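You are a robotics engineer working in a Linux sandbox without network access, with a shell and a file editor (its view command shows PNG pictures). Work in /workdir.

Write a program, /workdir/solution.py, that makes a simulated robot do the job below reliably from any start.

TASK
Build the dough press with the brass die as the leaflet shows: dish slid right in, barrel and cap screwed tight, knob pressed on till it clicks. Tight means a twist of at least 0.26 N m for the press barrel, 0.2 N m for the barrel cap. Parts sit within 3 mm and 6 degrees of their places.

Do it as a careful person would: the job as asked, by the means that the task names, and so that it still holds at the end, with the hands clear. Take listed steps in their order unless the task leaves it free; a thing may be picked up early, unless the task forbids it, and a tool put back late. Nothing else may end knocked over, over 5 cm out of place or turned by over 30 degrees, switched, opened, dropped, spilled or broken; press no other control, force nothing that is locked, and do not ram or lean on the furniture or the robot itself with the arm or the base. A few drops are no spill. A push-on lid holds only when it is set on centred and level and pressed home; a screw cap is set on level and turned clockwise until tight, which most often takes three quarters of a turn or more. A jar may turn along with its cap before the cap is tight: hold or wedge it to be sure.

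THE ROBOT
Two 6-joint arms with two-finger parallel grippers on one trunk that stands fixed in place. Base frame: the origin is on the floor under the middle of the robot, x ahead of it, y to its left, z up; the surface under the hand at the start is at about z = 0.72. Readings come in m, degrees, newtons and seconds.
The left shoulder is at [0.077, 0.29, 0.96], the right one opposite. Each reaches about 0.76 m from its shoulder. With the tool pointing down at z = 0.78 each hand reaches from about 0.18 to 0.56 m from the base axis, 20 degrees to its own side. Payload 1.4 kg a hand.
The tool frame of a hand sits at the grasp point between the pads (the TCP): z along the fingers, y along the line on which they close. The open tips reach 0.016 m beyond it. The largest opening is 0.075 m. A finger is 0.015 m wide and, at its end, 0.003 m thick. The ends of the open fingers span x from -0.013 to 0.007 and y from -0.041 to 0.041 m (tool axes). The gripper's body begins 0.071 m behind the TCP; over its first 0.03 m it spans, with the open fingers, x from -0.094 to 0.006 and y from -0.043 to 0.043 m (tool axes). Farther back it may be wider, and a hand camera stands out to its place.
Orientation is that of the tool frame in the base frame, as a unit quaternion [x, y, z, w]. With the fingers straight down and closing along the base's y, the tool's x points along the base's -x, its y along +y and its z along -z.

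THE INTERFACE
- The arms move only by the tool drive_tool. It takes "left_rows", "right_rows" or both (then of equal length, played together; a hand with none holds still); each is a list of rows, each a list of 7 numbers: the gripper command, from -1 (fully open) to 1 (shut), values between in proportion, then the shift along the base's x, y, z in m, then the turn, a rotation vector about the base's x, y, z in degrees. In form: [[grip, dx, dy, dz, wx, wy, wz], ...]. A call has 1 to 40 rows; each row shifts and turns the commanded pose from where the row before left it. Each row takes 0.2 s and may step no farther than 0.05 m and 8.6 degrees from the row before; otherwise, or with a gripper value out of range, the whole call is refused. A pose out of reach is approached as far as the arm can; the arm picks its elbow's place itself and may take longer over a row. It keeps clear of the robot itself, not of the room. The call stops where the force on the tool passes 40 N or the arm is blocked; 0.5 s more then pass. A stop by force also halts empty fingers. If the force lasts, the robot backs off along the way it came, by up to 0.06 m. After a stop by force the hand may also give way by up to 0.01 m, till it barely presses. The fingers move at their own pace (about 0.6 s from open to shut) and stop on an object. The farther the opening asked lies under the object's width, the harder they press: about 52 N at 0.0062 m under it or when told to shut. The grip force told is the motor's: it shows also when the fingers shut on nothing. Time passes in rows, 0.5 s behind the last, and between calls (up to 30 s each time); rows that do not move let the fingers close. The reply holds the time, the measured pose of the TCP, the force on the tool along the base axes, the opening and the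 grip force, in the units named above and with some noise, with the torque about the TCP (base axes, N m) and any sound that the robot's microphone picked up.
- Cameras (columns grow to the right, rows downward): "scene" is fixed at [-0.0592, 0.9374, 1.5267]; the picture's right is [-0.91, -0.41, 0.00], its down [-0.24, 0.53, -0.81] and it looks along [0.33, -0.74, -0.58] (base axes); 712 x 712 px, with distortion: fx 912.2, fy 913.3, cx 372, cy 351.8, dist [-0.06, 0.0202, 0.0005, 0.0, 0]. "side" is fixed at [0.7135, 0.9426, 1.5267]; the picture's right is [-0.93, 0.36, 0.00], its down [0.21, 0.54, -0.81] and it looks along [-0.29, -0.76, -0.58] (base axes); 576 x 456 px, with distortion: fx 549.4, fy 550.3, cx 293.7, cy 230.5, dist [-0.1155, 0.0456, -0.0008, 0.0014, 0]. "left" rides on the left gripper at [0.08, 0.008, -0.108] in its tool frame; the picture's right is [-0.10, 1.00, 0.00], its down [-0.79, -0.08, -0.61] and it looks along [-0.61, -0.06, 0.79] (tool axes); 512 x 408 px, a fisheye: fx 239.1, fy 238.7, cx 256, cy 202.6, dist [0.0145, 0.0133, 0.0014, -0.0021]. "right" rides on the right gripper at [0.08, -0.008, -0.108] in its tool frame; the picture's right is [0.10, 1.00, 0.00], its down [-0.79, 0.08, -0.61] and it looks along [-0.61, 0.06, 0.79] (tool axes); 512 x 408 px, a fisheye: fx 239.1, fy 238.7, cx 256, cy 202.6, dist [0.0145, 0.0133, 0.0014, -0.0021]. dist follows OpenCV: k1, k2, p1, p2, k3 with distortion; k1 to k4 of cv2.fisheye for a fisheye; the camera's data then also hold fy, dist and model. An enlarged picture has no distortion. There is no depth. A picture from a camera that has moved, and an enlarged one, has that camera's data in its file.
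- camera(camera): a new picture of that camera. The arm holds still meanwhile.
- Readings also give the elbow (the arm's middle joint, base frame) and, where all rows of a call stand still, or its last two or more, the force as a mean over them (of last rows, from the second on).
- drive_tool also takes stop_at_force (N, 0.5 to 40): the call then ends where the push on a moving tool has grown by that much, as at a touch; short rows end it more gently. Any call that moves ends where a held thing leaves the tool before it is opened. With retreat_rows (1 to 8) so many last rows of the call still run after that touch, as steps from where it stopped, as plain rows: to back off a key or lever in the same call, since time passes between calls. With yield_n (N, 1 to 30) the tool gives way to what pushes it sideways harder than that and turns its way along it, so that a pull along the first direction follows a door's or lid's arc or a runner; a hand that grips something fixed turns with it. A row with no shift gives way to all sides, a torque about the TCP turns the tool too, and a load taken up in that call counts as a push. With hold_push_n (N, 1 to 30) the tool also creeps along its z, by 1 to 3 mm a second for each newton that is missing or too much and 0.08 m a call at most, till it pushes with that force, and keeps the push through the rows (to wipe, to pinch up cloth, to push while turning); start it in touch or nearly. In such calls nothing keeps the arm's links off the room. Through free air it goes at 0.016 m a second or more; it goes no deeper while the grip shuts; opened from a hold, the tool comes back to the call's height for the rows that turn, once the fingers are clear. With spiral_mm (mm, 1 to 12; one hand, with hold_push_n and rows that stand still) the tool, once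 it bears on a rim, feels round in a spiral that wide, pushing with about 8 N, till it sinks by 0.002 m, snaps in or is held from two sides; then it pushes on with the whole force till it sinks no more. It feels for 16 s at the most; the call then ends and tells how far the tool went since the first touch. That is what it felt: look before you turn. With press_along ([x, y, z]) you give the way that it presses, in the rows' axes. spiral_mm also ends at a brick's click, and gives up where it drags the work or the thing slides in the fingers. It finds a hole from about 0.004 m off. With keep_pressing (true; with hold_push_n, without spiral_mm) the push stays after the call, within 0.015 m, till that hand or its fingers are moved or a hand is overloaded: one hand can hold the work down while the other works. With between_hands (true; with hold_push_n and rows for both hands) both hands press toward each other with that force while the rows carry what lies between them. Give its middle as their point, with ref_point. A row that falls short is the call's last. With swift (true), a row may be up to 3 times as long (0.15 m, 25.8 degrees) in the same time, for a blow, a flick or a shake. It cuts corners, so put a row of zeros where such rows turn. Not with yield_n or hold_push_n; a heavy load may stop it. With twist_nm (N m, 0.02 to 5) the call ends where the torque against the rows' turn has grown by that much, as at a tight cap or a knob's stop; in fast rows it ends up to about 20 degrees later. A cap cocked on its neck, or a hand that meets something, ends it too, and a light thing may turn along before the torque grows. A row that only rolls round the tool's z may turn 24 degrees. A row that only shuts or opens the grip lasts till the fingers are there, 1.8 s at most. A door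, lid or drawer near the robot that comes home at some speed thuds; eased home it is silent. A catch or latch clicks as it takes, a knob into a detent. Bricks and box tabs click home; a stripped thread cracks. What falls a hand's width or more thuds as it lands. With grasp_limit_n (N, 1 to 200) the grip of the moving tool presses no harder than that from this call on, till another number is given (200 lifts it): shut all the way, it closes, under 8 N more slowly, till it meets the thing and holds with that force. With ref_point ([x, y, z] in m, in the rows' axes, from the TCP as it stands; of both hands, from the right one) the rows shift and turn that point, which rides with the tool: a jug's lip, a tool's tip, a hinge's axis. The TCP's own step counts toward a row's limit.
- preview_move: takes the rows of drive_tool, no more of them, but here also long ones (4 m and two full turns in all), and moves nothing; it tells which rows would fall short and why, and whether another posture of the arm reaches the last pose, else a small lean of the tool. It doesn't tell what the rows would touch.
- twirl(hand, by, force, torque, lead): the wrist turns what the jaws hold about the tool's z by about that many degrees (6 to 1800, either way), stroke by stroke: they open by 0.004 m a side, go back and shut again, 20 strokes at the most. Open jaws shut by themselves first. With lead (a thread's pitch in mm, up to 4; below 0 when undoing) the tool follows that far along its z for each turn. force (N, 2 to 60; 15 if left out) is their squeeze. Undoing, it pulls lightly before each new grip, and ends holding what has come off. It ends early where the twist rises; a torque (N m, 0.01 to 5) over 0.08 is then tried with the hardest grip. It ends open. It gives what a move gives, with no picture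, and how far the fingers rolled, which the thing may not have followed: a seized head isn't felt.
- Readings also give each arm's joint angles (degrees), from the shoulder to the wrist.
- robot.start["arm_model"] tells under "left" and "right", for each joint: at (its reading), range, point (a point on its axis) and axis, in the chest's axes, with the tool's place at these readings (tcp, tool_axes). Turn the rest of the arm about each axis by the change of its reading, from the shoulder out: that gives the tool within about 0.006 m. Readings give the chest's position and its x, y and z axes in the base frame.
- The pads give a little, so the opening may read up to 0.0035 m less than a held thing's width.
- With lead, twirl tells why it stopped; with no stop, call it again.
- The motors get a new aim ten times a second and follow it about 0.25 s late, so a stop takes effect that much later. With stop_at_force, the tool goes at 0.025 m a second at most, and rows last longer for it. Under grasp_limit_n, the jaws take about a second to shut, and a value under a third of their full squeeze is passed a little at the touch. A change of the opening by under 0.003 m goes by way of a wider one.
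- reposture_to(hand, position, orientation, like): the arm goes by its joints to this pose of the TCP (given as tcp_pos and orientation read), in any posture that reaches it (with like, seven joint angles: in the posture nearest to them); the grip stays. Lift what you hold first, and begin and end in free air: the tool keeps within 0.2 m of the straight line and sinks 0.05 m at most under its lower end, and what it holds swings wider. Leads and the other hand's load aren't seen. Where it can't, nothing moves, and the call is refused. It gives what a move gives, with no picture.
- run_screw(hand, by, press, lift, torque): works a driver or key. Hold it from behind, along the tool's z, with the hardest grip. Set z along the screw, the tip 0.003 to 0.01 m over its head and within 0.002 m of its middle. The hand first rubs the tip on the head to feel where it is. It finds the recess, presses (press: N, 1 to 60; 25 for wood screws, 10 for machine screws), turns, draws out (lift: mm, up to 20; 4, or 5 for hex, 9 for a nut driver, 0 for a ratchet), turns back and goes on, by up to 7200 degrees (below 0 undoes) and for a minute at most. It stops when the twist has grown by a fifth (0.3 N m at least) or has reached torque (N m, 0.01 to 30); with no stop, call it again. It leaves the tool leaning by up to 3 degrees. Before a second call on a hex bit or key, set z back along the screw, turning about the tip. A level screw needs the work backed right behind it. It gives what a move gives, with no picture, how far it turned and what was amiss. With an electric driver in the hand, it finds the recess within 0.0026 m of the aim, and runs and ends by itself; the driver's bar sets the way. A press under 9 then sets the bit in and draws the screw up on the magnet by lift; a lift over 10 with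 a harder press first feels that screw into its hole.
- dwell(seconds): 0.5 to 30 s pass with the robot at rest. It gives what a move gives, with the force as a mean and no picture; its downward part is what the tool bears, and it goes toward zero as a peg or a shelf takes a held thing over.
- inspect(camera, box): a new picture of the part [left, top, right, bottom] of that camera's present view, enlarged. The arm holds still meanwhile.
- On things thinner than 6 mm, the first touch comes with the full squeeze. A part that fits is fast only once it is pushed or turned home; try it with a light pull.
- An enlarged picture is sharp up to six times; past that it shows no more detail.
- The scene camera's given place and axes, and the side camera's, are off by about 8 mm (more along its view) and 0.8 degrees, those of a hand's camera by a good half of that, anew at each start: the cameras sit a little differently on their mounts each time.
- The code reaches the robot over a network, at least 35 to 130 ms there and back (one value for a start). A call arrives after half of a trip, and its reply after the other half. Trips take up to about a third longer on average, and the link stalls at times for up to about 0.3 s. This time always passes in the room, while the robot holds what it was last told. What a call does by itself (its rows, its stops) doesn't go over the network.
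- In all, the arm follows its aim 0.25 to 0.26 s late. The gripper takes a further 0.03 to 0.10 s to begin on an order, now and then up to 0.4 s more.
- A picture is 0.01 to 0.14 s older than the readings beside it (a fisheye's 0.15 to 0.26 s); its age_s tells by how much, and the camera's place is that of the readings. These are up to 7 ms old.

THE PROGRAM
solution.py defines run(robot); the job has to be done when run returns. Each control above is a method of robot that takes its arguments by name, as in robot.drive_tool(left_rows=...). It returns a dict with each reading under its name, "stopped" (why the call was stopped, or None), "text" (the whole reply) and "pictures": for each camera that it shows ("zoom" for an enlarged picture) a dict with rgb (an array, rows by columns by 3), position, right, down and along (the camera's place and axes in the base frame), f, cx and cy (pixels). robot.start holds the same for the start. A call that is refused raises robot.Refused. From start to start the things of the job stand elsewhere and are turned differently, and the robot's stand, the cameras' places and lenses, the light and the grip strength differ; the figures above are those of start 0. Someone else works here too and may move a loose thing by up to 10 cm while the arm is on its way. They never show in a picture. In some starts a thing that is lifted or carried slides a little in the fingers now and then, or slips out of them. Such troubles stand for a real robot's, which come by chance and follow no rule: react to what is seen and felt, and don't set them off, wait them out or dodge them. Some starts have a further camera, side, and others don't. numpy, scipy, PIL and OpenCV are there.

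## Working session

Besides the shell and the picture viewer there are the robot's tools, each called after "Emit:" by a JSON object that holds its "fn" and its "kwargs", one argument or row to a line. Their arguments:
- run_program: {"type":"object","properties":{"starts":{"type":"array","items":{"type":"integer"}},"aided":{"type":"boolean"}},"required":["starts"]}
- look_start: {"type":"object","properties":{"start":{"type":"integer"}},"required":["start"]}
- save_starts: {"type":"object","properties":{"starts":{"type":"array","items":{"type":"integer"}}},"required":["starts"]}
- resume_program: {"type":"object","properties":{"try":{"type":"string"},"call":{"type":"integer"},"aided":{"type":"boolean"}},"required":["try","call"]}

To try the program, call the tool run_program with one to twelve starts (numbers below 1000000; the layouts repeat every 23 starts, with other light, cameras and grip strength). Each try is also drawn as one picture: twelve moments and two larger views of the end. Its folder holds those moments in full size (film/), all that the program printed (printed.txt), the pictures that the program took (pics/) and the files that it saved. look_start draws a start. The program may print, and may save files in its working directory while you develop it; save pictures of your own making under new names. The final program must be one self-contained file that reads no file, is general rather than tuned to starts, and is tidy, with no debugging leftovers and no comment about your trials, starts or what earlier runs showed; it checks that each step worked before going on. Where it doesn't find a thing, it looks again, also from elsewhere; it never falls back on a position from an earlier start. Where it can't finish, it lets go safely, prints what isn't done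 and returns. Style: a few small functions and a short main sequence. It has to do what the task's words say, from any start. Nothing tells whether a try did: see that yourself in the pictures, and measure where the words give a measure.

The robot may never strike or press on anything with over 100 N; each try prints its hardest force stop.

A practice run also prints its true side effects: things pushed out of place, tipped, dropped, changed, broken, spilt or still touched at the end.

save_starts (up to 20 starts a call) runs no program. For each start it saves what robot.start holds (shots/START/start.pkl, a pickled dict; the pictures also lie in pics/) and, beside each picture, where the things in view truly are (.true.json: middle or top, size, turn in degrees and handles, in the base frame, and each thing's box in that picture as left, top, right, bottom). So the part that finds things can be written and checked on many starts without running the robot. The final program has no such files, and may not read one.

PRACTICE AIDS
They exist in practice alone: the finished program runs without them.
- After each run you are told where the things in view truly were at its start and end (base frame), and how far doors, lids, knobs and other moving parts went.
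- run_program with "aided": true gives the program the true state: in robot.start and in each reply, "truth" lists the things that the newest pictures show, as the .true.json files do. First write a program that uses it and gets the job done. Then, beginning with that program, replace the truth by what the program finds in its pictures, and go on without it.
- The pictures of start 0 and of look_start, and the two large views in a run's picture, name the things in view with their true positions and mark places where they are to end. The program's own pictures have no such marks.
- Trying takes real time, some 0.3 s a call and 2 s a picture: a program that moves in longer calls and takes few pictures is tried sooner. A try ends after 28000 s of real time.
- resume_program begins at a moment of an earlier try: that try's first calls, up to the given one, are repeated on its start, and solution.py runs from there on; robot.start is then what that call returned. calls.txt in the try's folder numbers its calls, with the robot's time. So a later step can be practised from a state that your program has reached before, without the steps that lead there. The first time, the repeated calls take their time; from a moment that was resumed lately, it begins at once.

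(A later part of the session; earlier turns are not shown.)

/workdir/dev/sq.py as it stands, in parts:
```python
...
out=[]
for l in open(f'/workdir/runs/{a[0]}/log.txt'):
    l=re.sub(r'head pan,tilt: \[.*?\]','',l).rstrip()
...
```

```bash
cd /workdir && cat dev/dbg.py; cat dev/one.py dev/bad.py
```

```text
# ======== debugging wrapper (development only)
import pickle, sys, time, traceback
np.set_printoptions(precision=2, suppress=True, linewidth=220)
LOG = open('log.txt', 'w'); REC = []; TRUTH = {}; COUNT = [0]; CLOCK = [0]
NAMES={'press stand':'stand','catch dish':'dish','stick die':'die','noodle die':'noodle die','press gasket':'gasket','gasket rest':'rest','press barrel':'barrel','press plunger':'plunger','barrel cap':'cap','palm knob':'knob','leaflet':'leaflet'}
def log(*a): print(*a, file=LOG, flush=True)
def mmdeg(v): return np.r_[v[:3]*1e3, np.degrees(v[3:])]
def true_places():
    out={}
    for n,t in TRUTH.items():
        T=frame([*t['centre'][:2],t['foot_top_z'][0]],spin(t['yaw'])); out[n]=T@frame([0,-.0965,0],spin(90)) if n=='leaflet' else T@frame([0,.005,0]) if n=='stand' else T
    return out
def note_truth(r):
    for t in r.get('truth') or []:
        if t['name'] in NAMES:
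            n=NAMES[t['name']]; o=TRUTH.get(n); held=BENCH[0] is not None and n in [a.load for a in BENCH[0].arms]
            if o and not held and not o.get('held') and (norm(np.subtract(o['centre'],t['centre']))>.0025 or abs(o['tilt']-t['tilt'])>3 or n=='stand' and abs(o['yaw']-t['yaw'])>1): log('   MOVED',n,o['centre'],o['yaw'],'@',o['call'],'->',t['centre'],t['yaw'],'tilt',t['tilt'],'@',COUNT[0])
            TRUTH[n]=dict(t,call=COUNT[0],held=held)
def say_truth(*names):
    for n in names:
        t=TRUTH.get(n)
        if t: log('   TRUE',n,t['centre'],'yaw',t['yaw'],'tilt',t['tilt'],t['foot_top_z'],'@',t['call'],{k:v for k,v in t.items() if k not in('name','centre','yaw','tilt','foot_top_z','call','box','size','held')})
class Spy:
    def __init__(s,robot): s._r=robot; s.start=robot.start; s.Refused=robot.Refused; note_truth(robot.start)
    def __getattr__(s,name):
        def call(**k):
            r=getattr(s._r,name)(**k); COUNT[0]+=1; note_truth(r)
            if 'time' in r:
                CLOCK[0]=r['time']
                h=k.get('hand') or ('left' if 'left_rows' in k else 'right'); rows=k.get(h+'_rows',[])
                extra=[l for l in r['text'].split('\n') if not l.startswith(('left_','right_','time','chest','truth','left joints','right joints')) and l.strip()]
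                log(f"#{COUNT[0]} {r['time']} {h[0]} n{len(rows)}",{a:(np.round(b,3).tolist() if not isinstance(b,str) else b) for a,b in k.items() if 'rows' not in a} or '','p',np.round(np.array(r[h+'_tcp_pos'])*1e3,1).tolist(),'F',r[h+'_contact_force'],'T',r[h+'_wrist_torque'],'gap %.1f'%(r[h+'_finger_gap']*1e3),r[h+'_grasp_force'],'STOP '+str(r['stopped']) if r['stopped'] else '',' '.join(extra)[:400])
            return r
        return call
_init=View.__init__
def _spy_init(s,picture,pose,wood):
    _init(s,picture,pose,wood); s.rec=dict(pic={k:v for k,v in picture.items() if k!='rgb'},jpg=cv2.imencode('.png',picture['rgb'])[1],pose=pose,wood=wood,call=COUNT[0],fits=[],truth={k:dict(v) for k,v in TRUTH.items()},tag=TAG[0]); REC.append(s.rec)
View.__init__=_spy_init
TAG=['']
def tag(t): TAG[0]=t; log('==',t)
_fit=View.fit
def _spy_fit(s,thing,doubt,*g):
    out=_fit(s,thing,doubt,*g); name=next((n for n,t in THINGS.items() if t is thing),'press' if thing.solids else 'tips'); guess=min(g,key=lambda x:norm(offset(x,out[0])*[30,30,30,1,1,1]))
    s.rec['fits'].append(dict(name=name,thing=(thing.solids,thing.edges) if name not in THINGS else None,guess=guess,guesses=g,doubt=doubt,out=out,screens=list(s.screens),clear=np.packbits(s.clear>0)))
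    tp=true_places().get(name); e=''
    if tp is not None and 'stand' in BENCH[0].places and 'stand' in TRUTH: e='err '+str(((out[0]-tp)[:3,3]-(BENCH[0].stand()-true_places()['stand'])[:3,3]).round(4)*1e3)
    log(f'   pic {len(REC)-1} fit {name} share {out[1]:.2f} moved',mmdeg(offset(out[0],guess)).round(1),'at',(out[0][:3,3]*1e3).round(1),e); return out
View.fit=_spy_fit
BENCH=[None]
_binit=Bench.__init__
def _spy_binit(s,r): _binit(s,r); BENCH[0]=s
Bench.__init__=_spy_binit
def _wrap(n):
    f=globals().get(n)
    if f is None: return
    def g(*a,**k):
        what=[x for x in a if isinstance(x,(str,list,tuple)) and len(str(x))<30]; old=TAG[0]; tag(n+' '+' '.join(map(str,what)) if what else n)
        try:
            r=f(*a,**k)
            if n.startswith('plan_'): log('   ->',[x.side if isinstance(x,Arm) else (round(float(x)) if not isinstance(x,np.ndarray) else 'lean %.0f yaw %.0f'%(np.degrees(np.arccos(-x[2,2])),heading(-x[:3,0]))) for x in r] if n!='plan_dish' else (r[0].side,(r[1][:3,3]*1e3).round(),'lean %.0f'%np.degrees(np.arccos(-r[1][2,2])),r[2]))
            if n=='over_seat': log('   -> %.1f'%r)
            if n in('put_on','slide_dish','screw','press_home'): say_truth(*[x for x in ('stand',BENCH[0].arms[0].load or BENCH[0].arms[1].load or a[2]) if isinstance(x,str)])
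            return r
        finally: TAG[0]=old
    globals()[n]=g
for _n in 'survey lies_ready calibrate take put_on slide_dish screw fasten press_home over_seat plan_round plan_dish plan_strokes clear_hands set_down'.split():
    if _n!='lies_ready': _wrap(_n)
_sh=Arm.shift; FEEL=[None]
def _spy_sh(a,s):
    r=_sh(a,s)
    if FEEL[0] is not None and a.load: end,way=FEEL[0]; d=a.held()[:3,3]-end; log('   height %.1f lateral'%(-d@way*1e3),(across(d,way)*1e3).round(1),'s',(a.strain*1e3).round())
    return r
Arm.shift=_spy_sh
_feel=Arm.feel
def _spy_feel(a,end,way=-UP,**k):
    FEEL[0]=end,way
    try: h=_feel(a,end,way,**k)
    finally: FEEL[0]=None
    log('   LOWERED %.1f'%h); return h
Arm.feel=_spy_feel
_lu=line_up
def line_up(bench,arm,d):
    h=arm.hold; _lu(bench,arm,d); m=mmdeg(offset(arm.hold,h))
    if norm(m[:3])>4 or norm(m[3:])>4: log('   SLID',arm.load,m.round())
_cheap=cheapest
def cheapest(plans,name):
    c=round(min([p[0] for p in plans]+[999]),1)
    if name!='goal' or c>8: log('   cost',name,c)
    return _cheap(plans,name)
_solve=solve_errors
def solve_errors(*a):
    w=_solve(*a); log('   worst %.1f'%w); return w
def _tinit(s,m): Exception.__init__(s,m); log('TROUBLE',m)
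Trouble.__init__=_tinit
_fitpart=fit_part
def fit_part(bench,name):
    _fitpart(bench,name); checkpoint(bench,name)
_prep=prepare
def prepare(bench):
    _prep(bench); T=true_places()
    if 'stand' in T: log('found',' '.join(n[:3]+str(mmdeg(offset(p,bench.stand()@inv(T['stand'])@T[n]))[[0,1,5] if n in('dish','leaflet','rest') else [0,1]].round().astype(int)) for n,p in bench.places.items() if n in T and n!='stand'))
    checkpoint(bench,'prep')
_run=run
def checkpoint(bench,name):
    pickle.dump(dict(arms=[{k:v for k,v in vars(a).items() if k not in('robot','state')} for a in bench.arms],bench={k:v for k,v in vars(bench).items() if k!='arms'},count=COUNT[0],truth=TRUTH),open(f'state_{name}.pkl','wb')); log('CHECKPOINT',name,'call',COUNT[0])
def restore(robot,path):
    D=pickle.load(open(path,'rb')); bench=Bench.__new__(Bench); vars(bench).update(D['bench']); bench.arms=[]; COUNT[0]=D['count']; TRUTH.update(D['truth'])
    for d in D['arms']:
        a=Arm.__new__(Arm); vars(a).update(d); a.robot=robot; a.state=robot.start; bench.arms.append(a)
    BENCH[0]=bench
    return bench
def finish():
    pickle.dump(REC,open('rec.pkl','wb')); log('END calls',COUNT[0],'cpu',round(time.process_time()))
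def guarded(f):
    def run(robot):
        try: f(Spy(robot))
        except Exception:
            log(traceback.format_exc()); print(traceback.format_exc()[-300:])
        finish()
    return run
# one.py out cols size RUNPREFIX k:i:j ...  draws single fits
exec(open('/workdir/dev/load.py').read())
ims=[];lab=[];C={}
for a in sys.argv[5:]:
    k,i,j=a.split(':'); R=C.get(k) or load_rec(f'{sys.argv[4]}_start{k}'); C[k]=R; r=R[int(i)]; f=r['fits'][int(j)]
    v=view_of(r); v.clear=np.unpackbits(f['clear'])[:v.clear.size].reshape(v.clear.shape).astype(np.float32); v.screens=f.get('screens',[])
    ims.append(draw(v,THINGS.get(f['name']) or Thing(*f['thing']),f['out'][0])); lab.append(f"{a} {f['name']} {f['out'][1]:.2f}")
mont(ims,sys.argv[1],int(sys.argv[2]),int(sys.argv[3]),lab)
# bad.py out cols size run:idx ...   (or list: bad.py list RUNPREFIX threshold)
exec(open('/workdir/dev/load.py').read())
if sys.argv[1]=='list':
    for d in sorted(glob.glob(f'/workdir/runs/{sys.argv[2]}*')):
        R=load_rec(os.path.basename(d)); print(d.split('start')[1],' '.join(f"{i}:{f['name'][:3]}{f['out'][1]*100:.0f}" for i,r in enumerate(R) for f in r['fits'] if not r['tag'].startswith(('survey','calib')) and f['out'][1]<float(sys.argv[3])))
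    sys.exit()
ims=[];lab=[];C={}
for a in sys.argv[5:]:
    k,i=a.split(':'); R=C.setdefault(k,None) or load_rec(f'{sys.argv[4]}_start{k}'); C[k]=R; r=R[int(i)]
    v=view_of(r); im=v.lens['rgb'][...,::-1].copy()
    for f in r['fits']:
        v.clear=np.unpackbits(f['clear'])[:v.clear.size].reshape(v.clear.shape).astype(np.float32); v.screens=f.get('screens',[]); draw(v,THINGS.get(f['name']) or Thing(*f['thing']),f['out'][0],im)
    ims.append(im); lab.append(f"{a} #{r['call']} {r['tag'][:10]} "+' '.join(f"{f['name'][:3]} {f['out'][1]:.2f}" for f in r['fits']))
mont(ims,sys.argv[1],int(sys.argv[2]),int(sys.argv[3]),lab)
```

```bash
cd /workdir && python3 dev/sq.py 019_start1 found 34 -v | cut -c1-220
```

```text
found die[-1 1] gas[-1 2] res[-1 2 -179] bar[-1 1] plu[0 -2] cap[-1 -1] kno[2 2] noo[-3 1] dis[0 -4 -179]
CHECKPOINT prep call 79
== plan_dish; cost dish 17.3; -> ('right', array([-25., -61., 26]), 'lean 45', (-0.08, -0.02, 0.02))
== take dish
#80 r n18 p [424,-270,790] F [-1.2,-1.7,1.5] T [0.01,0.0,0.0] gap 24.0 0.0
pic 47 dish 0.69 moved [0.2 -1.8 -1 -0.2 0.2 0.5] err [-4.3 -5.5 -1]
#82 r n7 p [428,-286,756] F [0.1,0.3,1.0] T [-0.01,-0.04,-0.03] gap 24.0 0.0
#83 r n3 p [427,-287,755] F [0.6,0.4,-0.3] T [0.0,-0.03,-0.01] gap 24.0 0.1
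pic 48 dish 0.68 moved [2 -3 0.5 -0.4 -0.1 0.2] err [-2.3 -8.6 -0.5]
#85 r n5 p [428,-297,741] F [-1.7,0.0,-0.2] T [-0.02,-0.01,-0.02] gap 24.0 0.1
#86 r n3 p [429,-297,741] F [-0.4,0.0,-0.3] T [-0.02,-0.03,-0.06] gap 24.0 0.1
#87 r n3 {grasp_limit_n: 50} p [429,-297,740] F [-0.6,-0.8,0.3] T [0.01,0.02,-0.02] gap 2.1 53.0
#88 r n6 p [422,-299,765] F [0.2,0.3,-2.4] T [-0.05,0.07,-0.02] gap 2.1 53.2
== slide_dish (-0.08, -0.02, 0.02)
#89 r n34 p [588,-97,781] F [-0.5,0.1,-0.7] T [-0.06,-0.08,-0.03] gap 2.1 53.0
pic 49 dish 0.84 moved [-0.6 -1.9 0.8 0 -0.2 1] err [-3.6 9.8 -0.4]
pic 49 press 0.64 moved [-4.1 5.8 -1.5 -0.8 0.5 0.5]
#91 r n4 p [579,-92,766] F [3.5,1.0,-2.0] T [-0.02,-0.05,0.01] gap 2.1 53.3
#92 r n3 p [581,-87,773] F [6.1,0.3,-2.5] T [-0.05,-0.06,0.03] gap 2.1 52.6
#93 r n14 p [588,-0,781] F [-2.0,-1.3,-1.3] T [-0.02,-0.07,-0.01] gap 2.1 53.0
#94 r n4 p [586,-0,770] F [-0.1,-0.1,-0.1] T [-0.01,-0.05,0.0] gap 2.1 52.9
#95 r n3 p [586,0,770] F [-2.5,0.0,-1.2] T [-0.03,-0.08,0.02] gap 2.1 53.0
#96 r n3 p [588,0,770] F [-3.2,-0.5,-0.9] T [-0.01,-0.05,0.04] gap 2.1 53.0
#97 r n3 p [588,1,770] F [-0.6,0.0,-1.1] T [-0.01,-0.08,0.03] gap 2.1 52.8
#98 r n3 p [585,0,764] F [0.2,-0.1,-0.7] T [-0.01,-0.07,0.0] gap 2.1 53.0
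#99 r n3 p [585,0,764] F [-0.3,-0.5,-1.6] T [-0.03,-0.1,0.04] gap 2.1 52.7
#100 r n3 p [587,0,772] F [-1.7,-0.1,-1.6] T [-0.01,-0.07,0.01] gap 2.1 52.9
pic 50 dish 0.84 moved [-0.3 -11.7 1.9 -0.6 -0.4 -1] err [2 -6.3 4.2]
pic 50 press 0.62 moved [1.6 0.4 -0.2 0.2 0.3 -0.3]
SLID dish [7 -1 -10 1 1 0]
#102 r n4 p [588,6,768] F [-1.3,-0.7,-0.2] T [0.0,-0.07,0.04] gap 2.1 53.4
#103 r n3 p [588,9,765] F [-0.2,-0.1,-0.6] T [-0.01,-0.12,0.04] gap 2.1 53.1
#104 r n3 p [588,9,765] F [-0.7,-0.8,-0.7] T [0.03,-0.05,0.05] gap 2.1 53.0
#105 r n3 p [589,12,763] F [-1.0,-0.5,0.3] T [0.04,-0.09,0.03] gap 2.1 53.0
```

```bash
cd /workdir && python3 dev/sq.py 019_start1 slide_dish 75 | cut -c1-260
```

```text
== slide_dish (-0.08, -0.02, 0.02) <49 dish .84 e[-3.6 9.8 -0.4]> <49 press .64 m[-4.1 5.8 -1.5]> <50 dish .84 e[2 -6.3 4.2]> <50 press .62 m[1.6 .4 -0.2]>
SLID dish [7 -1 -10 1 1 0]; L5.7 <51 dish .79 e[0.9 -8 4.2]> <51 press .61 m[0.5 -0.4 2.2]>
#132 r n3 p [586,12,765] F [0.1,-1.3,-0.9] T [-0.03,-0.04,0.04] gap 2.1 52.4 right hand out of reach,approached as far as the arm can: row 1 (row 1: the arm is stretched; short by 0.; L5.1 <52 dish .82 e[0.6 -7.4 2.9]> <52 press .70 m[0.2 -0.4 0]>; L4.7
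#170 r n3 p [585,11,766] F [-2.1,-0.7,-1.1] T [0.0,-0.07,0.0] gap 2.1 52.6 right hand out of reach,approached as far as the arm can: row 1 (row 1: the arm is stretched; short by 0.00 <53 dish .80 e[0.4 -7.9 2.7]> <53 press .62 m[0.2 0 .9]>
#181 r n3 p [587,10,764] F [-1.6,-0.7,-1.3] T [0.06,-0.1,0.03] gap 2.1 52.3 right hand out of reach,approached as far as the arm can: row 1 (row 1: the arm is stretched; short by 0.0; L5.8 <54 dish .78 e[-2.8 -3.6 1.9]> <54 press .69 m[-2.8 -0.7 0]>
SLID dish [-2 0 5 0 -1 -1]
#201 r n3 p [590,14,778] F [-1.5,-0.9,-1.2] T [0.0,-0.1,0.01] gap 2.1 52.8 right hand out of reach,approached as far as the arm can: row 1 (row 1: the arm is stretched; short by 0.00
#204 r n3 p [584,13,762] F [1.7,0.8,-1.2] T [0.0,-0.03,-0.01] gap 2.1 52.8 right hand out of reach,approached as far as the arm can: row 1 (row 1: the arm is stretched; short by 0.00; L5.1
#213 r n3 p [584,6,765] F [-1.6,0.0,-1.2] T [-0.02,-0.05,-0.01] gap 2.1 52.8 right hand out of reach,approached as far as the arm can: row 1 (row 1: the arm is stretched; short by 0. <55 dish .87 e[1 -3.8 .2]> <55 press .78 m[1.1 -1.5 -0.4]>
#221 r n3 p [586,0,767] F [1.1,0.9,-1.3] T [-0.03,-0.07,-0.05] gap 2.1 53.6 right hand out of reach,approached as far as the arm can: row 1 (row 1: the arm is stretched; short by 0.0; L5.9
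TROUBLE the dish does not go between the rails
== clear_hands
== set_down; cost table 0.0; L-0.0
== plan_dish; cost dish 16.4; -> ('right', array([-25., -61., 26]), 'lean 45', (-0.08, -0.02, 0.02))
== take dish <56 dish .70 e[-0.7 -10.1 -2.1]> <57 dish .67 e[0.8 -11.3 -1.7]>
== slide_dish (-0.08, -0.02, 0.02) <58 dish .82 e[-0.2 6 -2.6]> <58 press .62 m[-0.8 2.7 -2.8]> <59 dish .78 e[1.5 3.8 2.6]> <59 press .63 m[2.4 -0.9 3.2]>; L4.7 <60 dish .81 e[-0.7 4.4 -0.3]> <60 press .61 m[0.9 -1 -0.2]>; L4.5 <61 dish .79 e[-1.7 5.5 .1]> <6
== over_seat dish <62 dish .82 e[-7.9 6.3 -0.3]> <62 press .72 m[0 -2.1 -0.7]>; -> inf
TROUBLE the dish does not lie in its place
== clear_hands
== over_seat dish <63 dish .64 e[-6.1 -1.8 10.2]> <63 press .77 m[-0.2 -2.7 .5]>; -> inf
== plan_dish; cost dish 17.9; -> ('right', array([-25., -61., 26]), 'lean 45', (-0.08, -0.02, 0.02))
== take dish <64 dish .53 e[-0.6 9.6 4.1]> <65 dish .54 e[-14.9 8.8 -1.1]>
TROUBLE the dish has been moved
== clear_hands
== over_seat dish <66 dish .76 e[-2.9 .1 6.6]> <66 press .71 m[0.2 .3 .2]>; -> inf
== plan_dish; cost dish 17.8; -> ('right', array([-25., -61., 26]), 'lean 45', (-0.08, -0.02, 0.02))
== take dish <67 dish .55 e[-0.1 11.6 2.1]> <68 dish .45 e[-11.9 7.3 -0.6]>
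TROUBLE the dish is not where it was
== clear_hands
== over_seat dish <69 dish .74 e[-3.1 -0.1 5.9]> <69 press .77 m[-0.3 .1 -0.1]>; -> inf
== plan_dish; cost dish 18.0; -> ('right', array([-25., -61., 26]), 'lean 45', (-0.08, -0.02, 0.02))
== take dish <70 dish .58 e[0.2 11.4 2.4]> <71 dish .47 e[-18 13.7 -2.1]>
TROUBLE the dish is not where it was
== clear_hands
== over_seat dish <72 dish .81 e[-2.6 .2 6.3]> <72 press .78 m[0.5 .3 -0.2]>; -> inf
== plan_dish; cost dish 18.3; -> ('right', array([-25., -61., 26]), 'lean 45', (-0.08, -0.02, 0.02))
== take dish <73 dish .55 e[-1.3 9.8 3.6]> <74 dish .56 e[-17.4 9 -1.6]>
TROUBLE the dish has been moved
== clear_hands
END calls 380 cpu 56
```

```bash
cd /workdir && python3 dev/sq.py 019_start1 survey 12 | cut -c1-900; python3 dev/sq.py 019_start6 survey 12 | cut -c1-900; python3 dev/bad.py v/a.png 4 400 019 1:47 1:48 1:49 1:50 1:51 1:55 1:62 1:72
```

```text
== survey ['stand'] <17 press .74 m[2.1 -0.9 -1]> <17 press .74 m[0 0 0]>
== calibrate <18 tips .69 m[0.3 -0.2 -0.4]> <19 stand .83 e[-0.3 .3 .4]>; worst 0.9 <20 tips .68 m[0.1 0 0]> <21 stand .74 e[2.2 -2.1 1.5]>; worst 1.1 <22 stand .80 e[3.7 -1.2 2.3]>; worst 1.2 <23 stand .78 e[-0.7 1 -1.6]>; worst 1.5 <24 stand .72 e[0.5 0 -0.4]>; worst 1.6 <25 tips .70 m[-0.2 1.6 -2.8]> <26 stand .60 e[-5.5 1.2 -7.4]>; worst 1.7 <27 tips .64 m[0 0 -0.1]> <28 stand .81 e[-1.2 -1.4 .8]>; worst 1.8 <29 stand .75 e[2.6 4 3.4]>; worst 1.9 <30 stand .73 e[-0.9 -0.5 3.1]>; worst 1.9 <31 stand .65 e[0.8 -0.6 -0.4]>; worst 1.9
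== survey <33 dish .27 e[110.3 431.1 -3.3]> <33 dish .26 e[111.9 431.2 -5]> <34 dish .33 e[16.5 529.1 3.2]> <34 dish .36 e[16 532.2 3.9]> <35 die .75 e[0.2 1.9 -0.2]> <36 gasket .75 e[1.7 1.2 -1.9]> <37 barrel .84 e[0.1 .8 -0.7]> <38 plunger .87 e[-1.6 -0.8 -1.2]> <39 cap .79 e[-3.4 -0.2 -0.8]> <40 noodle die .61 e[251.6 -67.8 4.6]> <40 knob .82 e[4.4 -0.6 -0.9]> <41 noodle die .91 e[1 1.5 -0.4]> <41 noodle die .91 e[1 1.5 -0.4]>
== survey ['dish', 'noodle die'] <43 dish .25 e[-6.4 569.5 -0.5]> <43 dish .25 e[-7.3 570.5 -1.5]> <44 dish .22 e[-177.2 583.6 -1]> <44 dish .23 e[-186.6 582.8 -1]>
== survey ['dish', 'noodle die'] <46 dish .73 e[-4.7 -3.8 -2.1]> <46 dish .73 e[-4.5 -3.8 -2.4]>
found die[-1 1] gas[-1 2] res[-1 2 -179] bar[-1 1] plu[0 -2] cap[-1 -1] kno[2 2] noo[-3 1] dis[0 -4 -179]
CHECKPOINT prep call 79
== plan_dish; cost dish 17.3; -> ('right', array([-25., -61., 26]), 'lean 45', (-0.08, -0.02, 0.02))
== take dish <47 dish .69 e[-4.3 -5.5 -1]> <48 dish .68 e[-2.3 -8.6 -0.5]>
== slide_dish (-0.08, -0.02, 0.02) <49 dish .84 e[-3.6 9.8 -0.4]> <49 press .64 m[-4.1 5.8 -1.5]> <50 dish .84 e[2 -6.3 4.2]> <50 press .62 m[1.6 .4 -0.2]>
SLID dish [7 -1 -10 1 1 0]; L5.7 <51 dish .79 e[0.9 -8 4.2]> <51 press .61 m[0.5 -0.4 2.2]>
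#132 r n3 p [586,12,765] F [0.1,-1.3,-0.9] T [-0.03,-0.04,0.04] gap 2.1 52.4 right hand out of reach,approached as far as the arm can: row 1 (row 1: the arm is stretched; short by 0.; L5.1 <52 dish .82 e[0.6 -7.4 2.9]> <52 press .70 m[0.2 -0.4 0]>; L4.7
== survey ['stand'] <10 press .69 m[3.4 1.1 -0.8]> <10 press .71 m[0 0 0]>
== calibrate <11 tips .69 m[0.2 -0.1 -0.1]> <12 stand .72 e[0.2 1.6 -1.1]>; worst 0.8 <13 tips .66 m[0 .1 0]> <14 stand .74 e[0.4 -0.8 2.5]>; worst 1.1 <15 stand .75 e[2 -1.7 1]>; worst 1.1 <16 stand .74 e[-2 0 -0.7]>; worst 1.3 <17 stand .70 e[-2.2 -0.1 1.1]>; worst 1.7 <18 tips .65 m[-5.7 -8.7 4.7]> <19 stand .78 e[-18.4 -2.4 5]>; worst 1.8 <20 tips .68 m[0 .1 -0.2]> <21 stand .76 e[4 -0.7 .8]>; worst 2.1 <22 stand .71 e[1.4 2.2 5.4]>; worst 1.9 <23 stand .77 e[-0.4 .8 1.6]>; worst 1.9 <24 stand .76 e[0 -0.8 .4]>; worst 1.9
== survey <26 dish .22 e[107.2 451.5 -1.5]> <26 dish .19 e[107.2 451.5 -1.8]> <27 dish .23 e[-15.7 155 .4]> <27 dish .24 e[-15.1 155.5 .8]> <28 die .77 e[2.1 2.1 -0.9]> <29 gasket .68 e[6 1 -3]> <30 barrel .78 e[3.7 -2 -2.5]> <31 plunger .89 e[-4.5 -4.5 -1]> <32 cap .96 e[-6.3 -1.6 -1.6]> <33 noodle die .67 e[302.5 -54.5 4.7]> <33 knob .87 e[8.2 -5.5 -1.4]> <34 noodle die .26 e[264.3 -132 .9]> <34 knob .33 e[-34 -87.8 .4]> <35 noodle die .28 e[191.5 -370.1 0]> <35 knob .13 e[-111.4 -336.1 .3]>
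== survey ['dish', 'noodle die'] <37 dish .28 e[-104.8 594.4 2.5]> <37 dish .30 e[-105.3 594.4 3.4]> <38 dish .21 e[-62.5 578.9 1.5]> <38 dish .26 e[-53.4 591.1 1.1]> <39 noodle die .78 e[3 4.1 -0.9]> <39 noodle die .78 e[3 4.1 -0.9]>
== survey ['dish', 'noodle die'] <41 dish .83 e[-9.1 -6.4 .2]> <41 dish .84 e[-9.2 -6.4 .2]>
found die[-2 1] gas[-1 2] res[-1 2 -178] bar[-1 1] plu[1 -2] cap[0 -2] kno[1 3] noo[-6 3] dis[1 -4 -180]
CHECKPOINT prep call 67
== plan_dish; cost dish 1.5; -> ('right', array([-18., -61., 28]), 'lean 20', (-0.08, -0.02, 0.02))
== take dish <42 dish .79 e[-10.1 -6.7 -3.2]> <43 dish .73 e[-7.6 -4.9 -6.6]>
== slide_dish (-0.08, -0.02, 0.02) <44 dish .75 e[-3.7 3.4 -1]> <44 press .68 m[-2.5 2.2 -1.1]> <45 dish .78 e[-0.8 -2 1.6]> <45 press .78 m[0.8 -1.5 .5]>; L3.6; L-2.4 |sta [430,5,762] y18 t0 |dis [445,-5,746] y16 t3
== over_seat dish <46 dish .80 e[-1.2 0 4.6]> <46 press .87 m[-0.7 1.4 .5]>; -> inf
TROUBLE the dish does not lie in its place
```

View /workdir/v/a.png

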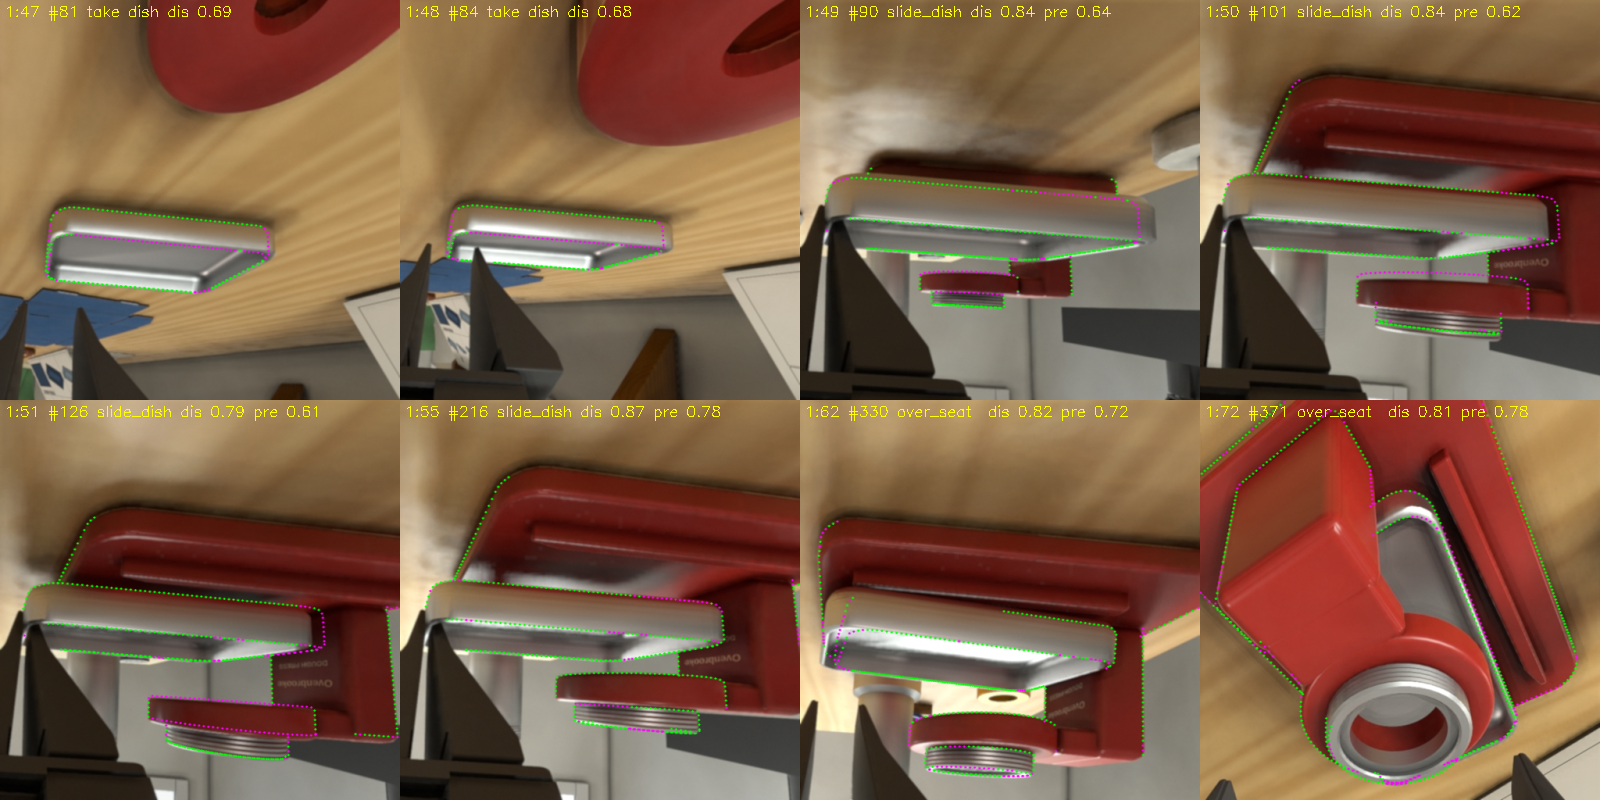

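```bash
cd /workdir && python3 dev/sq.py 019_start19 "found>TROUBLE" 75 -v | cut -c1-200
```

```text
TROUBLE the dish is not where it was
== clear_hands
#56 r n22 p [549,-259,910] F [-0.2,0.1,0.3] T [0.02,-0.01,0.01] gap 23.8 0.1
#57 r n14 p [457,-27,855] F [0.6,0.6,0.5] T [0.0,-0.01,0.01] gap 75.1 0.1
== over_seat dish
pic 33 dish 0.54 moved [-6.2 1.4 -6.5 0.7 -0.4 0.1] err [-134.7 245.2 5.5]
pic 33 dish 0.55 moved [-4.7 -0.6 -15.8 0.5 -4.8 -0.8] err [-133.2 243.1 -3.8]
pic 33 press 0.72 moved [0 1.7 0.2 0.1 -0.2 0.1]; -> inf
== plan_dish; cost dish 11.4; -> ('right', array([-12., -61., 28]), 'lean 20', (0, -0.09, 0.02))
== take dish
#59 r n13 p [403,-15,790] F [0.7,0.1,0.1] T [0.0,-0.01,0.0] gap 24.2 0.0
pic 34 dish 0.69 moved [-2.3 -6.2 4.9 0.1 -0.1 1] err [-135.4 235.3 0.8]
#61 r n6 p [400,-15,761] F [0.6,0.8,0.1] T [-0.02,-0.02,-0.04] gap 24.2 0.1
pic 35 dish 0.75 moved [-0.2 0.4 -1 -0.3 -0.1 -0.1] err [-135.6 235.7 -0.1]
#63 r n5 p [400,-14,750] F [-0.1,-1.0,2.8] T [-0.01,-0.03,0.04] gap 24.2 0.1
#64 r n3 p [400,-14,749] F [-1.8,-2.0,5.3] T [-0.03,-0.1,-0.01] gap 24.2 0.1
#65 r n3 p [399,-14,749] F [-0.5,-2.9,6.8] T [-0.01,-0.07,0.03] gap 24.3 0.0
#66 r n3 p [399,-13,749] F [-2.9,-2.9,7.0] T [0.02,-0.07,0.0] gap 24.3 0.1
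#67 r n3 p [399,-13,749] F [-2.6,-4.1,9.6] T [0.02,-0.09,-0.02] gap 24.3 0.1
#68 r n3 p [399,-13,749] F [-3.2,-4.1,10.2] T [0.01,-0.1,-0.04] gap 24.3 0.0
#69 r n3 p [399,-13,749] F [-3.0,-5.1,11.7] T [0.0,-0.08,-0.03] gap 24.2 0.0
#70 r n3 p [399,-13,749] F [-3.3,-5.1,10.3] T [0.0,-0.12,0.01] gap 24.2 0.1
#71 r n4 p [399,-13,749] F [-2.1,-1.0,7.1] T [-0.01,-0.08,0.0] gap 24.3 0.0
#72 r n3 {grasp_limit_n: 50} p [400,-11,749] F [-1.8,-1.8,6.2] T [-0.03,0.05,0.03] gap 0.1 46.0
#73 r n2 p [400,-12,750] F [-0.2,0.0,0.8] T [-0.02,-0.03,-0.02] gap 15.9 0.1
#74 r n9 p [394,-21,780] F [-0.6,0.1,-0.7] T [-0.06,-0.03,0.0] gap 15.9 0.1
TROUBLE the dish is not between the fingers
== clear_hands
#75 r n20 p [396,-28,917] F [0.2,0.4,-0.5] T [-0.03,-0.01,-0.04] gap 15.9 0.0
#76 r n12 p [455,-23,856] F [-1.3,-1.3,0.7] T [0.01,0.01,-0.03] gap 74.8 0.1
== over_seat dish
pic 36 dish 0.60 moved [-9.1 -1.8 -5.5 -0.1 -0.9 0.1] err [-137.5 241.9 6.5]
pic 36 dish 0.59 moved [-5.5 -24.3 -23.9 3.4 -0.2 0.5] err [-134 219.4 -11.9]
pic 36 press 0.76 moved [0.8 -1.5 0.6 0.1 -0.5 -0.2]; -> inf
== plan_dish; cost dish 15.0; -> ('right', array([-16., -61., 27]), 'lean 5', (0, -0.09, 0.02))
== take dish
#78 r n14 p [404,-28,784] F [0.4,-0.2,1.3] T [-0.02,0.01,-0.03] gap 24.4 0.0
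pic 37 dish 0.60 moved [-1.8 -0.3 0.4 0 0 0.1] err [-136.6 220.7 -12.2]
#80 r n7 p [399,-26,749] F [-0.7,-2.0,2.6] T [0.05,-0.02,-0.01] gap 24.3 0.3
pic 38 dish 0.62 moved [0.1 0.1 0.3 0 0 -0.1] err [-136.5 220.7 -11.8]
#82 r n5 p [399,-26,748] F [-2.8,-1.9,8.2] T [0.06,-0.07,0.04] gap 24.5 0.2
#83 r n4 p [399,-26,748] F [-2.7,-0.7,11.4] T [-0.03,-0.08,-0.01] gap 24.5 0.1
#84 r n3 p [399,-27,747] F [-4.3,-2.4,14.2] T [-0.01,-0.16,-0.02] gap 24.4 0.1
#85 r n3 p [399,-27,747] F [-3.8,-1.7,14.0] T [-0.05,-0.14,0.01] gap 24.4 0.1
#86 r n3 p [399,-27,747] F [-4.6,-2.2,13.7] T [-0.06,-0.18,-0.03] gap 24.4 0.1
#87 r n3 p [400,-27,747] F [-1.7,0.3,14.7] T [-0.1,-0.17,-0.04] gap 24.4 0.1
#88 r n3 p [400,-27,747] F [-2.7,0.2,14.0] T [-0.14,-0.16,-0.06] gap 24.4 0.0
#89 r n3 p [400,-27,747] F [-2.1,-0.3,14.6] T [-0.13,-0.14,-0.06] gap 24.4 0.0
#90 r n4 p [400,-27,748] F [-0.6,1.0,11.3] T [-0.14,-0.11,-0.07] gap 24.5 0.1
#91 r n3 {grasp_limit_n: 50} p [401,-26,748] F [-0.5,1.6,10.4] T [-0.13,0.0,-0.02] gap 0.7 2.2
#92 r n6 p [397,-27,750] F [-0.2,-0.2,-0.4] T [-0.03,-0.02,-0.04] gap 0.6 0.0
== slide_dish (0, -0.09, 0.02); cost goal 8.1
#93 r n6 p [312,-2,779] F [1.2,0.6,-1.5] T [0.0,0.0,0.04] gap 0.6 0.0
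pic 39 dish 0.29 moved [-0.1 -7.8 -5.4 -1.1 0.1 -0.4] err [-223.6 235.8 27.6]
pic 40 dish 0.51 moved [-0.6 41.7 45.8 20.6 0.3 0] err [-224.1 285.3 78.9]
pic 40 press 0.78 moved [-3.2 0.6 2.3 0.6 0.1 0]
SLID dish [-46 0 -41 0 -21 0]
#96 r n5 p [312,-18,778] F [-0.7,-1.9,-0.2] T [0.08,0.01,0.02] gap 0.6 0.1
#97 r n4 p [312,-28,771] F [-1.2,-0.9,0.1] T [0.06,0.01,0.01] gap 0.6 0.1
#98 r n4 p [310,-37,762] F [0.0,0.1,0.1] T [-0.01,-0.01,-0.01] gap 0.6 0.0
#99 r n4 p [309,-43,752] F [0.3,-0.1,1.0] T [0.02,0.03,-0.02] gap 0.6 0.1
#100 r n3 p [309,-48,747] F [0.0,0.0,0.3] T [-0.02,0.01,0.02] gap 0.6 0.0
#101 r n3 p [309,-50,745] F [-0.3,0.3,0.8] T [0.05,0.04,-0.03] gap 0.6 0.0
#102 r n11 p [379,-49,745] F [-0.5,-0.4,-0.7] T [0.03,0.01,0.02] gap 0.6 0.0
#103 r n3 p [379,-49,740] F [-1.2,-0.7,0.0] T [-0.01,0.02,-0.01] gap 0.6 0.0
#104 r n3 p [380,-49,740] F [1.5,3.8,-0.5] T [-0.02,0.04,-0.02] gap 0.6 0.3
#105 r n3 p [380,-49,739] F [-1.1,0.0,0.0] T [-0.01,0.01,-0.06] gap 0.6 0.3
pic 41 dish 0.51 moved [-0.1 -9.7 -5.6 2.9 0.6 0.3] err [-153.3 233.4 21]
pic 42 dish 0.76 moved [0.4 -11.7 -12 -4.8 -0.2 0] err [-152.8 231.5 14.6]
pic 42 press 0.85 moved [0.6 -1.4 0.1 0.1 0.1 0.4]
SLID dish [8 0 15 0 5 0]
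#108 r n4 p [380,-46,740] F [3.2,4.6,-2.2] T [-0.04,-0.02,-0.02] gap 0.6 0.0
#109 r n3 p [380,-41,745] F [1.0,1.2,-1.1] T [-0.01,0.0,-0.02] gap 0.6 0.1
#110 r n3 p [380,-40,746] F [-0.8,0.0,-0.8] T [-0.05,-0.03,-0.03] gap 0.6 0.1
#111 r n3 p [380,-40,746] F [-0.1,0.4,0.2] T [0.01,-0.04,-0.01] gap 0.6 0.0
```

```bash
cd /workdir && python3 dev/sq.py 019_start4 "take barrel" 32 -v | cut -c1-200; echo; python3 dev/sq.py 019_start6 "take barrel" 24 -v | cut -c1-200
```

```text
== take barrel
#197 l n11 p [587,103,871] F [-1.4,0.4,-0.6] T [-0.02,-0.02,0.01] gap 69.0 0.0
pic 52 barrel 0.82 moved [1.2 2 0.4 0.3 0.2 0] err [-4.7 4.6 -1.4]
#199 l n12 p [613,98,802] F [-1.2,-0.1,-0.8] T [0.0,-0.01,0.03] gap 69.0 0.0
#200 l n3 p [614,97,804] F [-0.9,-0.3,0.3] T [0.0,-0.03,0.0] gap 69.0 0.0
pic 53 barrel 0.88 moved [-0.2 0.1 0.4 0.3 0 0] err [-4.9 4.7 -1]
#202 l n4 p [620,95,789] F [-0.4,-0.2,0.9] T [0.01,0.01,0.02] gap 69.0 0.1
#203 l n3 {grasp_limit_n: 50} p [621,95,789] F [0.4,0.0,0.4] T [-0.02,0.08,0.02] gap 46.2 46.3
#204 l n6 p [611,99,797] F [1.9,0.3,-2.8] T [0.02,-0.01,0.0] gap 46.2 46.2
== put_on
MOVED rest [0.56, 0.19, 0.72] -84.0 @ 204 -> [0.56, 0.19, 0.72] -85.0 tilt 0 @ 205
#205 l n16 p [620,96,979] F [1.6,-1.1,0.4] T [0.0,0.03,0.0] gap 0.0 0.1 STOP row 8 (left hand): the held thing left the tool; row 8 (left hand): the held thing left the tool;
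#206 l n2 p [618,95,975] F [-0.4,0.0,-0.3] T [-0.02,0.03,0.02] gap 61.9 0.0
#207 l n14 p [587,106,1051] F [-0.3,-0.2,0.4] T [-0.03,-0.03,-0.02] gap 61.9 0.1
TROUBLE the barrel is not between the fingers
== clear_hands
#208 l n17 p [304,384,980] F [0.6,0.3,0.6] T [-0.02,-0.01,0.03] gap 61.9 0.0
#209 r n18 p [519,-56,912] F [-0.1,-0.7,0.5] T [0.03,0.03,0.0] gap 74.6 0.0
== over_seat barrel
pic 54 barrel 0.33 moved [-5.1 -0.2 -16.5 4.2 -2.4 0] err [-31.1 -200.2 73.5]
pic 54 barrel 0.47 moved [-16.4 -6 -14.2 -2.1 22.4 0] err [-42.4 -206 75.8]; -> inf
== survey ['barrel']
#211 r n18 p [282,-387,963] F [0.6,0.5,0.6] T [-0.01,-0.03,0.01] gap 74.6 0.0
#212 l n14 p [490,134,961] F [-2.0,-0.2,-0.6] T [0.01,-0.04,-0.04] gap 5.7 0.1
pic 56 barrel 0.17 moved [0.3 1.1 0.8 0.2 0.1 0] err [121.3 -62.2 10]
pic 57 barrel 0.18 moved [-10.1 -0.8 -1.8 0.5 -0.1 0] err [24 -37.1 7.4]
== survey ['barrel']
#216 l n8 p [363,75,968] F [-1.4,1.7,-0.1] T [-0.02,-0.03,-0.02] gap 5.7 0.0
pic 59 barrel 0.13 moved [-0.3 0.3 0.7 -0.2 0 0] err [84.4 -104.2 9.9]
pic 60 barrel 0.24 moved [2.2 5.3 -0.6 0 0.1 0] err [106.2 -58.7 20.6]
== survey ['barrel']
#220 l n8 p [331,226,973] F [0.4,-0.1,0.3] T [-0.01,0.03,0.04] gap 5.7 0.0

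== take barrel
#319 l n11 p [512,158,867] F [-1.5,0.7,0.2] T [0.01,-0.02,0.03] gap 69.6 0.1
pic 75 barrel 0.88 moved [-2.4 3.9 -0.6 0.2 0.3 0] err [1.9 2 -1.6]
#321 l n12 p [524,160,796] F [-0.3,-0.2,1.1] T [0.02,0.01,0.04] gap 69.6 0.0
#322 l n3 p [524,161,794] F [1.8,0.2,0.1] T [0.01,0.04,-0.02] gap 69.6 0.0
#323 l n3 p [520,162,789] F [-0.1,-0.8,0.3] T [-0.03,0.03,0.02] gap 69.6 0.0
#324 l n3 p [520,162,790] F [-1.7,0.7,0.2] T [-0.01,-0.04,-0.02] gap 69.6 0.1
#325 l n3 p [522,162,792] F [-1.0,0.5,0.8] T [0.03,-0.05,0.01] gap 69.6 0.1
pic 76 barrel 0.88 moved [0.2 0 0.4 0.4 0.5 0] err [2.1 2 -1.1]
#327 l n4 p [524,161,780] F [-1.2,0.3,0.5] T [-0.01,-0.01,0.0] gap 69.6 0.1
#328 l n3 p [525,161,779] F [-1.8,-0.2,-0.5] T [-0.02,-0.03,0.02] gap 69.6 0.0
#329 l n3 p [525,161,779] F [-1.6,0.9,-0.2] T [0.02,-0.02,0.03] gap 69.6 0.1
#330 l n3 p [525,160,779] F [-0.5,-0.5,-0.6] T [0.01,0.02,0.02] gap 69.6 0.0
#331 l n3 p [525,160,779] F [0.2,0.5,0.2] T [-0.03,0.03,0.04] gap 69.6 0.1
#332 l n3 p [526,161,779] F [0.3,0.0,1.0] T [0.02,0.03,0.02] gap 69.6 0.0
#333 l n3 p [525,161,777] F [0.0,-0.5,-0.4] T [0.01,0.01,0.04] gap 69.6 0.1
#334 l n3 p [525,160,778] F [0.6,-0.5,-0.1] T [-0.02,0.0,-0.02] gap 69.6 0.0
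#335 l n3 {grasp_limit_n: 50} p [524,160,777] F [1.3,0.2,1.1] T [0.06,-0.01,0.03] gap 45.8 54.7
#336 l n6 p [516,163,795] F [-0.3,-0.9,-2.3] T [0.0,0.0,0.03] gap 45.8 54.8
== put_on
#337 l n16 p [450,169,913] F [-4.3,2.2,-1.2] T [-0.07,-0.03,0.01] gap 0.0 38.3 STOP row 8 (left hand): the held thing left the tool; row 8 (left hand): the held thing left the tool;
#338 l n2 p [450,170,913] F [0.0,0.1,-0.1] T [0.02,-0.02,0.01] gap 61.0 0.2
#339 l n14 p [435,175,998] F [-0.1,-0.3,-1.2] T [-0.01,-0.01,0.0] gap 61.0 0.1
TROUBLE the barrel is not between the fingers
```

```bash
cd /workdir && grep -n "left the tool" runs/01[6-9]*/log.txt | sed -E 's/runs\///; s/\/log.txt//; s/ F \[.*STOP/ /; s/\(.*//' | cut -c1-150; echo; python3 dev/sq.py 019_start6 "take knob" 60 -v | cut -c1-170 | sed -n '8,60p'
```

```text
019_start11:86:#59 90.6 r n17  p [459.6, -228.9, 864.5]  stopped in row 7 
019_start14:748:#506 886.3 l n20  p [533.7, 49.0, 1020.5]  stopped in row 18 
019_start4:327:#205 299.9 l n16  p [620.1, 96.4, 979.1]  stopped in row 8 
019_start6:555:#337 504.6 l n16  p [450.3, 169.7, 913.2]  stopped in row 8 

#671 l n3 p [679,250,732] F [-2.0,-0.8,0.1] T [0.01,0.02,0.0] gap 64.1 0.0
#672 l n3 p [679,250,732] F [-2.2,1.1,0.8] T [0.03,0.04,-0.01] gap 64.1 0.0
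#673 l n3 p [680,250,732] F [-1.4,-0.2,0.6] T [0.03,-0.02,-0.03] gap 64.1 0.1
#674 l n3 p [680,250,733] F [-0.3,-0.1,1.1] T [0.0,0.03,0.01] gap 64.1 0.0
#675 l n3 p [679,250,731] F [0.4,-0.3,0.7] T [0.02,-0.02,-0.01] gap 64.1 0.1
#676 l n3 {grasp_limit_n: 50} p [678,250,729] F [-0.7,0.0,0.3] T [0.02,0.02,0.0] gap 40.0 54.9
#677 l n6 p [675,251,750] F [1.2,-0.8,-1.7] T [0.06,-0.01,-0.01] gap 40.0 55.0
== put_on
#678 l n22 p [425,21,995] F [-0.9,0.6,-0.7] T [-0.02,-0.05,-0.03] gap 40.0 54.7
pic 101 knob 0.56 moved [-0.1 0.4 1 2.5 1.9 0] err [1.7 -0.5 0.4]
pic 102 knob 0.76 moved [-13.3 10.4 1.8 2 2.2 0] err [-11.5 9.5 1.1]
pic 102 press 0.91 moved [1.9 -1.1 -1.5 0 -0.2 0.4]
SLID knob [9 0 -14 0 3 0]
#681 l n7 p [438,10,968] F [0.3,0.0,1.1] T [-0.02,0.0,0.01] gap 40.0 54.5
#682 l n3 p [438,11,965] F [-0.1,0.4,0.3] T [-0.02,0.03,0.0] gap 40.0 54.6
#683 l n3 p [438,10,963] F [-0.1,-0.6,0.0] T [0.0,-0.05,0.02] gap 40.0 54.7
pic 103 knob 0.61 moved [-1.1 0.4 0 0.4 -0.2 0.1] err [-15 10.4 3.2]
pic 104 knob 0.83 moved [0.2 0 -0.1 0.2 -0.1 0] err [-13.7 9.9 3.2]
pic 104 press 0.91 moved [-0.4 -0.3 0.5 0 -0.2 -0.2]
#686 l n3 p [438,10,962] F [-0.3,0.2,-0.3] T [0.0,0.0,0.01] gap 40.0 54.5
#687 l n3 p [438,10,962] F [0.2,-0.1,0.3] T [0.01,0.04,-0.02] gap 40.0 55.2
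#688 l n3 p [438,10,961] F [-0.4,0.9,-0.3] T [-0.01,0.02,-0.02] gap 40.0 54.5
#689 l n3 p [438,10,960] F [-0.8,-0.2,0.9] T [0.01,-0.02,-0.02] gap 40.0 55.1
#690 l n3 p [438,10,961] F [-0.3,0.0,-0.5] T [-0.02,0.05,0.02] gap 40.0 55.0
#691 l n3 p [438,10,960] F [-0.7,0.8,-1.0] T [0.03,0.02,0.0] gap 40.0 54.8
#692 l n3 p [438,10,960] F [-0.4,0.6,-0.2] T [-0.03,0.04,0.0] gap 40.0 54.8
#693 l n3 p [438,10,960] F [0.5,-0.6,-0.3] T [0.04,0.02,-0.01] gap 40.0 54.7 h12.5[0.5 -0.4 0] s [0 -2 -1]
#694 l n3 p [440,9,960] F [0.7,-0.1,-0.1] T [0.01,0.01,0.02] gap 40.0 54.5 h12.5[1.9 -1.3 0] s [-1 -1 -5]
#695 l n3 p [440,8,957] F [1.9,-0.8,0.7] T [0.02,0.07,-0.01] gap 40.0 55.1 h9.6[2.1 -2.3 0] s [-3 1 -6]
#696 l n3 p [441,7,955] F [1.3,-1.4,1.5] T [0.01,0.06,-0.01] gap 40.0 55.0 h8.2[3.5 -3.1 0] s [-5 3 -8]
#697 l n3 p [441,7,955] F [1.7,-1.6,1.3] T [-0.02,0.01,0.0] gap 40.0 54.9 h7.6[3.8 -3.3 0] s [-7 5 -12]
#698 l n3 p [442,7,953] F [3.4,-1.7,0.9] T [0.02,0.01,0.0] gap 40.0 54.9 h5.8[4.5 -3.3 0] s [-7 4 -14]
#699 l n3 p [442,6,950] F [1.1,-0.8,-0.1] T [-0.05,0.05,0.0] gap 40.0 54.7 h2.6[4.8 -4.2 0] s [-7 5 -15]
#700 l n3 p [443,6,947] F [1.4,-0.4,2.1] T [0.02,-0.03,-0.01] gap 40.0 55.4 h-0.7[5.4 -4.7 0] s [-7 5 -16]
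#701 l n3 p [443,5,942] F [2.0,0.1,1.2] T [-0.03,-0.06,-0.01] gap 40.0 55.2 h-5.2[6.1 -5.3 0] s [-7 5 -15]
#702 l n3 p [444,5,938] F [2.0,-0.8,1.3] T [-0.05,-0.03,-0.01] gap 40.0 54.8 h-9.3[7 -5.9 0] s [-8 5 -15]
#703 l n3 p [444,4,931] F [1.4,-1.0,0.7] T [-0.04,0.01,0.0] gap 40.0 54.7 h-16.2[6.7 -6.2 0] s [-7 5 -12]
#704 l n3 p [444,4,923] F [0.0,0.1,-1.2] T [0.0,-0.03,-0.03] gap 40.0 54.7 h-24.2[6.8 -6.2 0] s [-2 1 -4]; L-16.2 |sta [430,5,762] y18 t0 |kno [449,-5,926] y14 t5
#705 l n2 p [442,6,921] F [-0.1,0.8,-0.4] T [-0.03,-0.01,0.02] gap 56.1 0.0 heard: thud,thud
MOVED knob [0.62, 0.40, 0.75] 147.0 @ 705 -> [0.62, 0.89, 0.02] 76.0 tilt 83 @ 706
#706 l n9 p [424,21,960] F [0.0,0.2,-0.4] T [0.0,-0.02,-0.02] gap 56.1 0.0 heard: thud,thud,thud
== over_seat knob
MOVED knob [0.62, 0.89, 0.02] 76.0 @ 706 -> [0.62, 0.90, 0.02] -25.0 tilt 83 @ 707
pic 105 knob 0.36 moved [-2.1 1.7 -13.8 -1.7 1.6 0] err [-197.7 -893.5 929.2]
pic 105 knob 0.71 moved [9 9.7 41.5 -0.6 -13.4 0] err [-186.5 -885.5 984.5]
pic 105 press 0.88 moved [-0.5 -0.9 0.3 0 -0.2 0]; -> inf
TROUBLE the knob does not lie in its place
== clear_hands
MOVED knob [0.62, 0.90, 0.02] -25.0 @ 707 -> [0.35, 0.95, 0.02] 30.0 tilt 83 @ 708
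#708 l n7 p [410,31,996] F [0.8,0.2,-1.0] T [-0.02,-0.01,-0.03] gap 56.1 0.0
MOVED knob [0.35, 0.95, 0.02] 30.0 @ 708 -> [0.35, 0.94, 0.02] -75.0 tilt 83 @ 709
#709 l n6 p [387,39,1052] F [0.1,0.1,0.0] T [0.0,-0.03,0.0] gap 75.2 0.1
== over_seat knob
```

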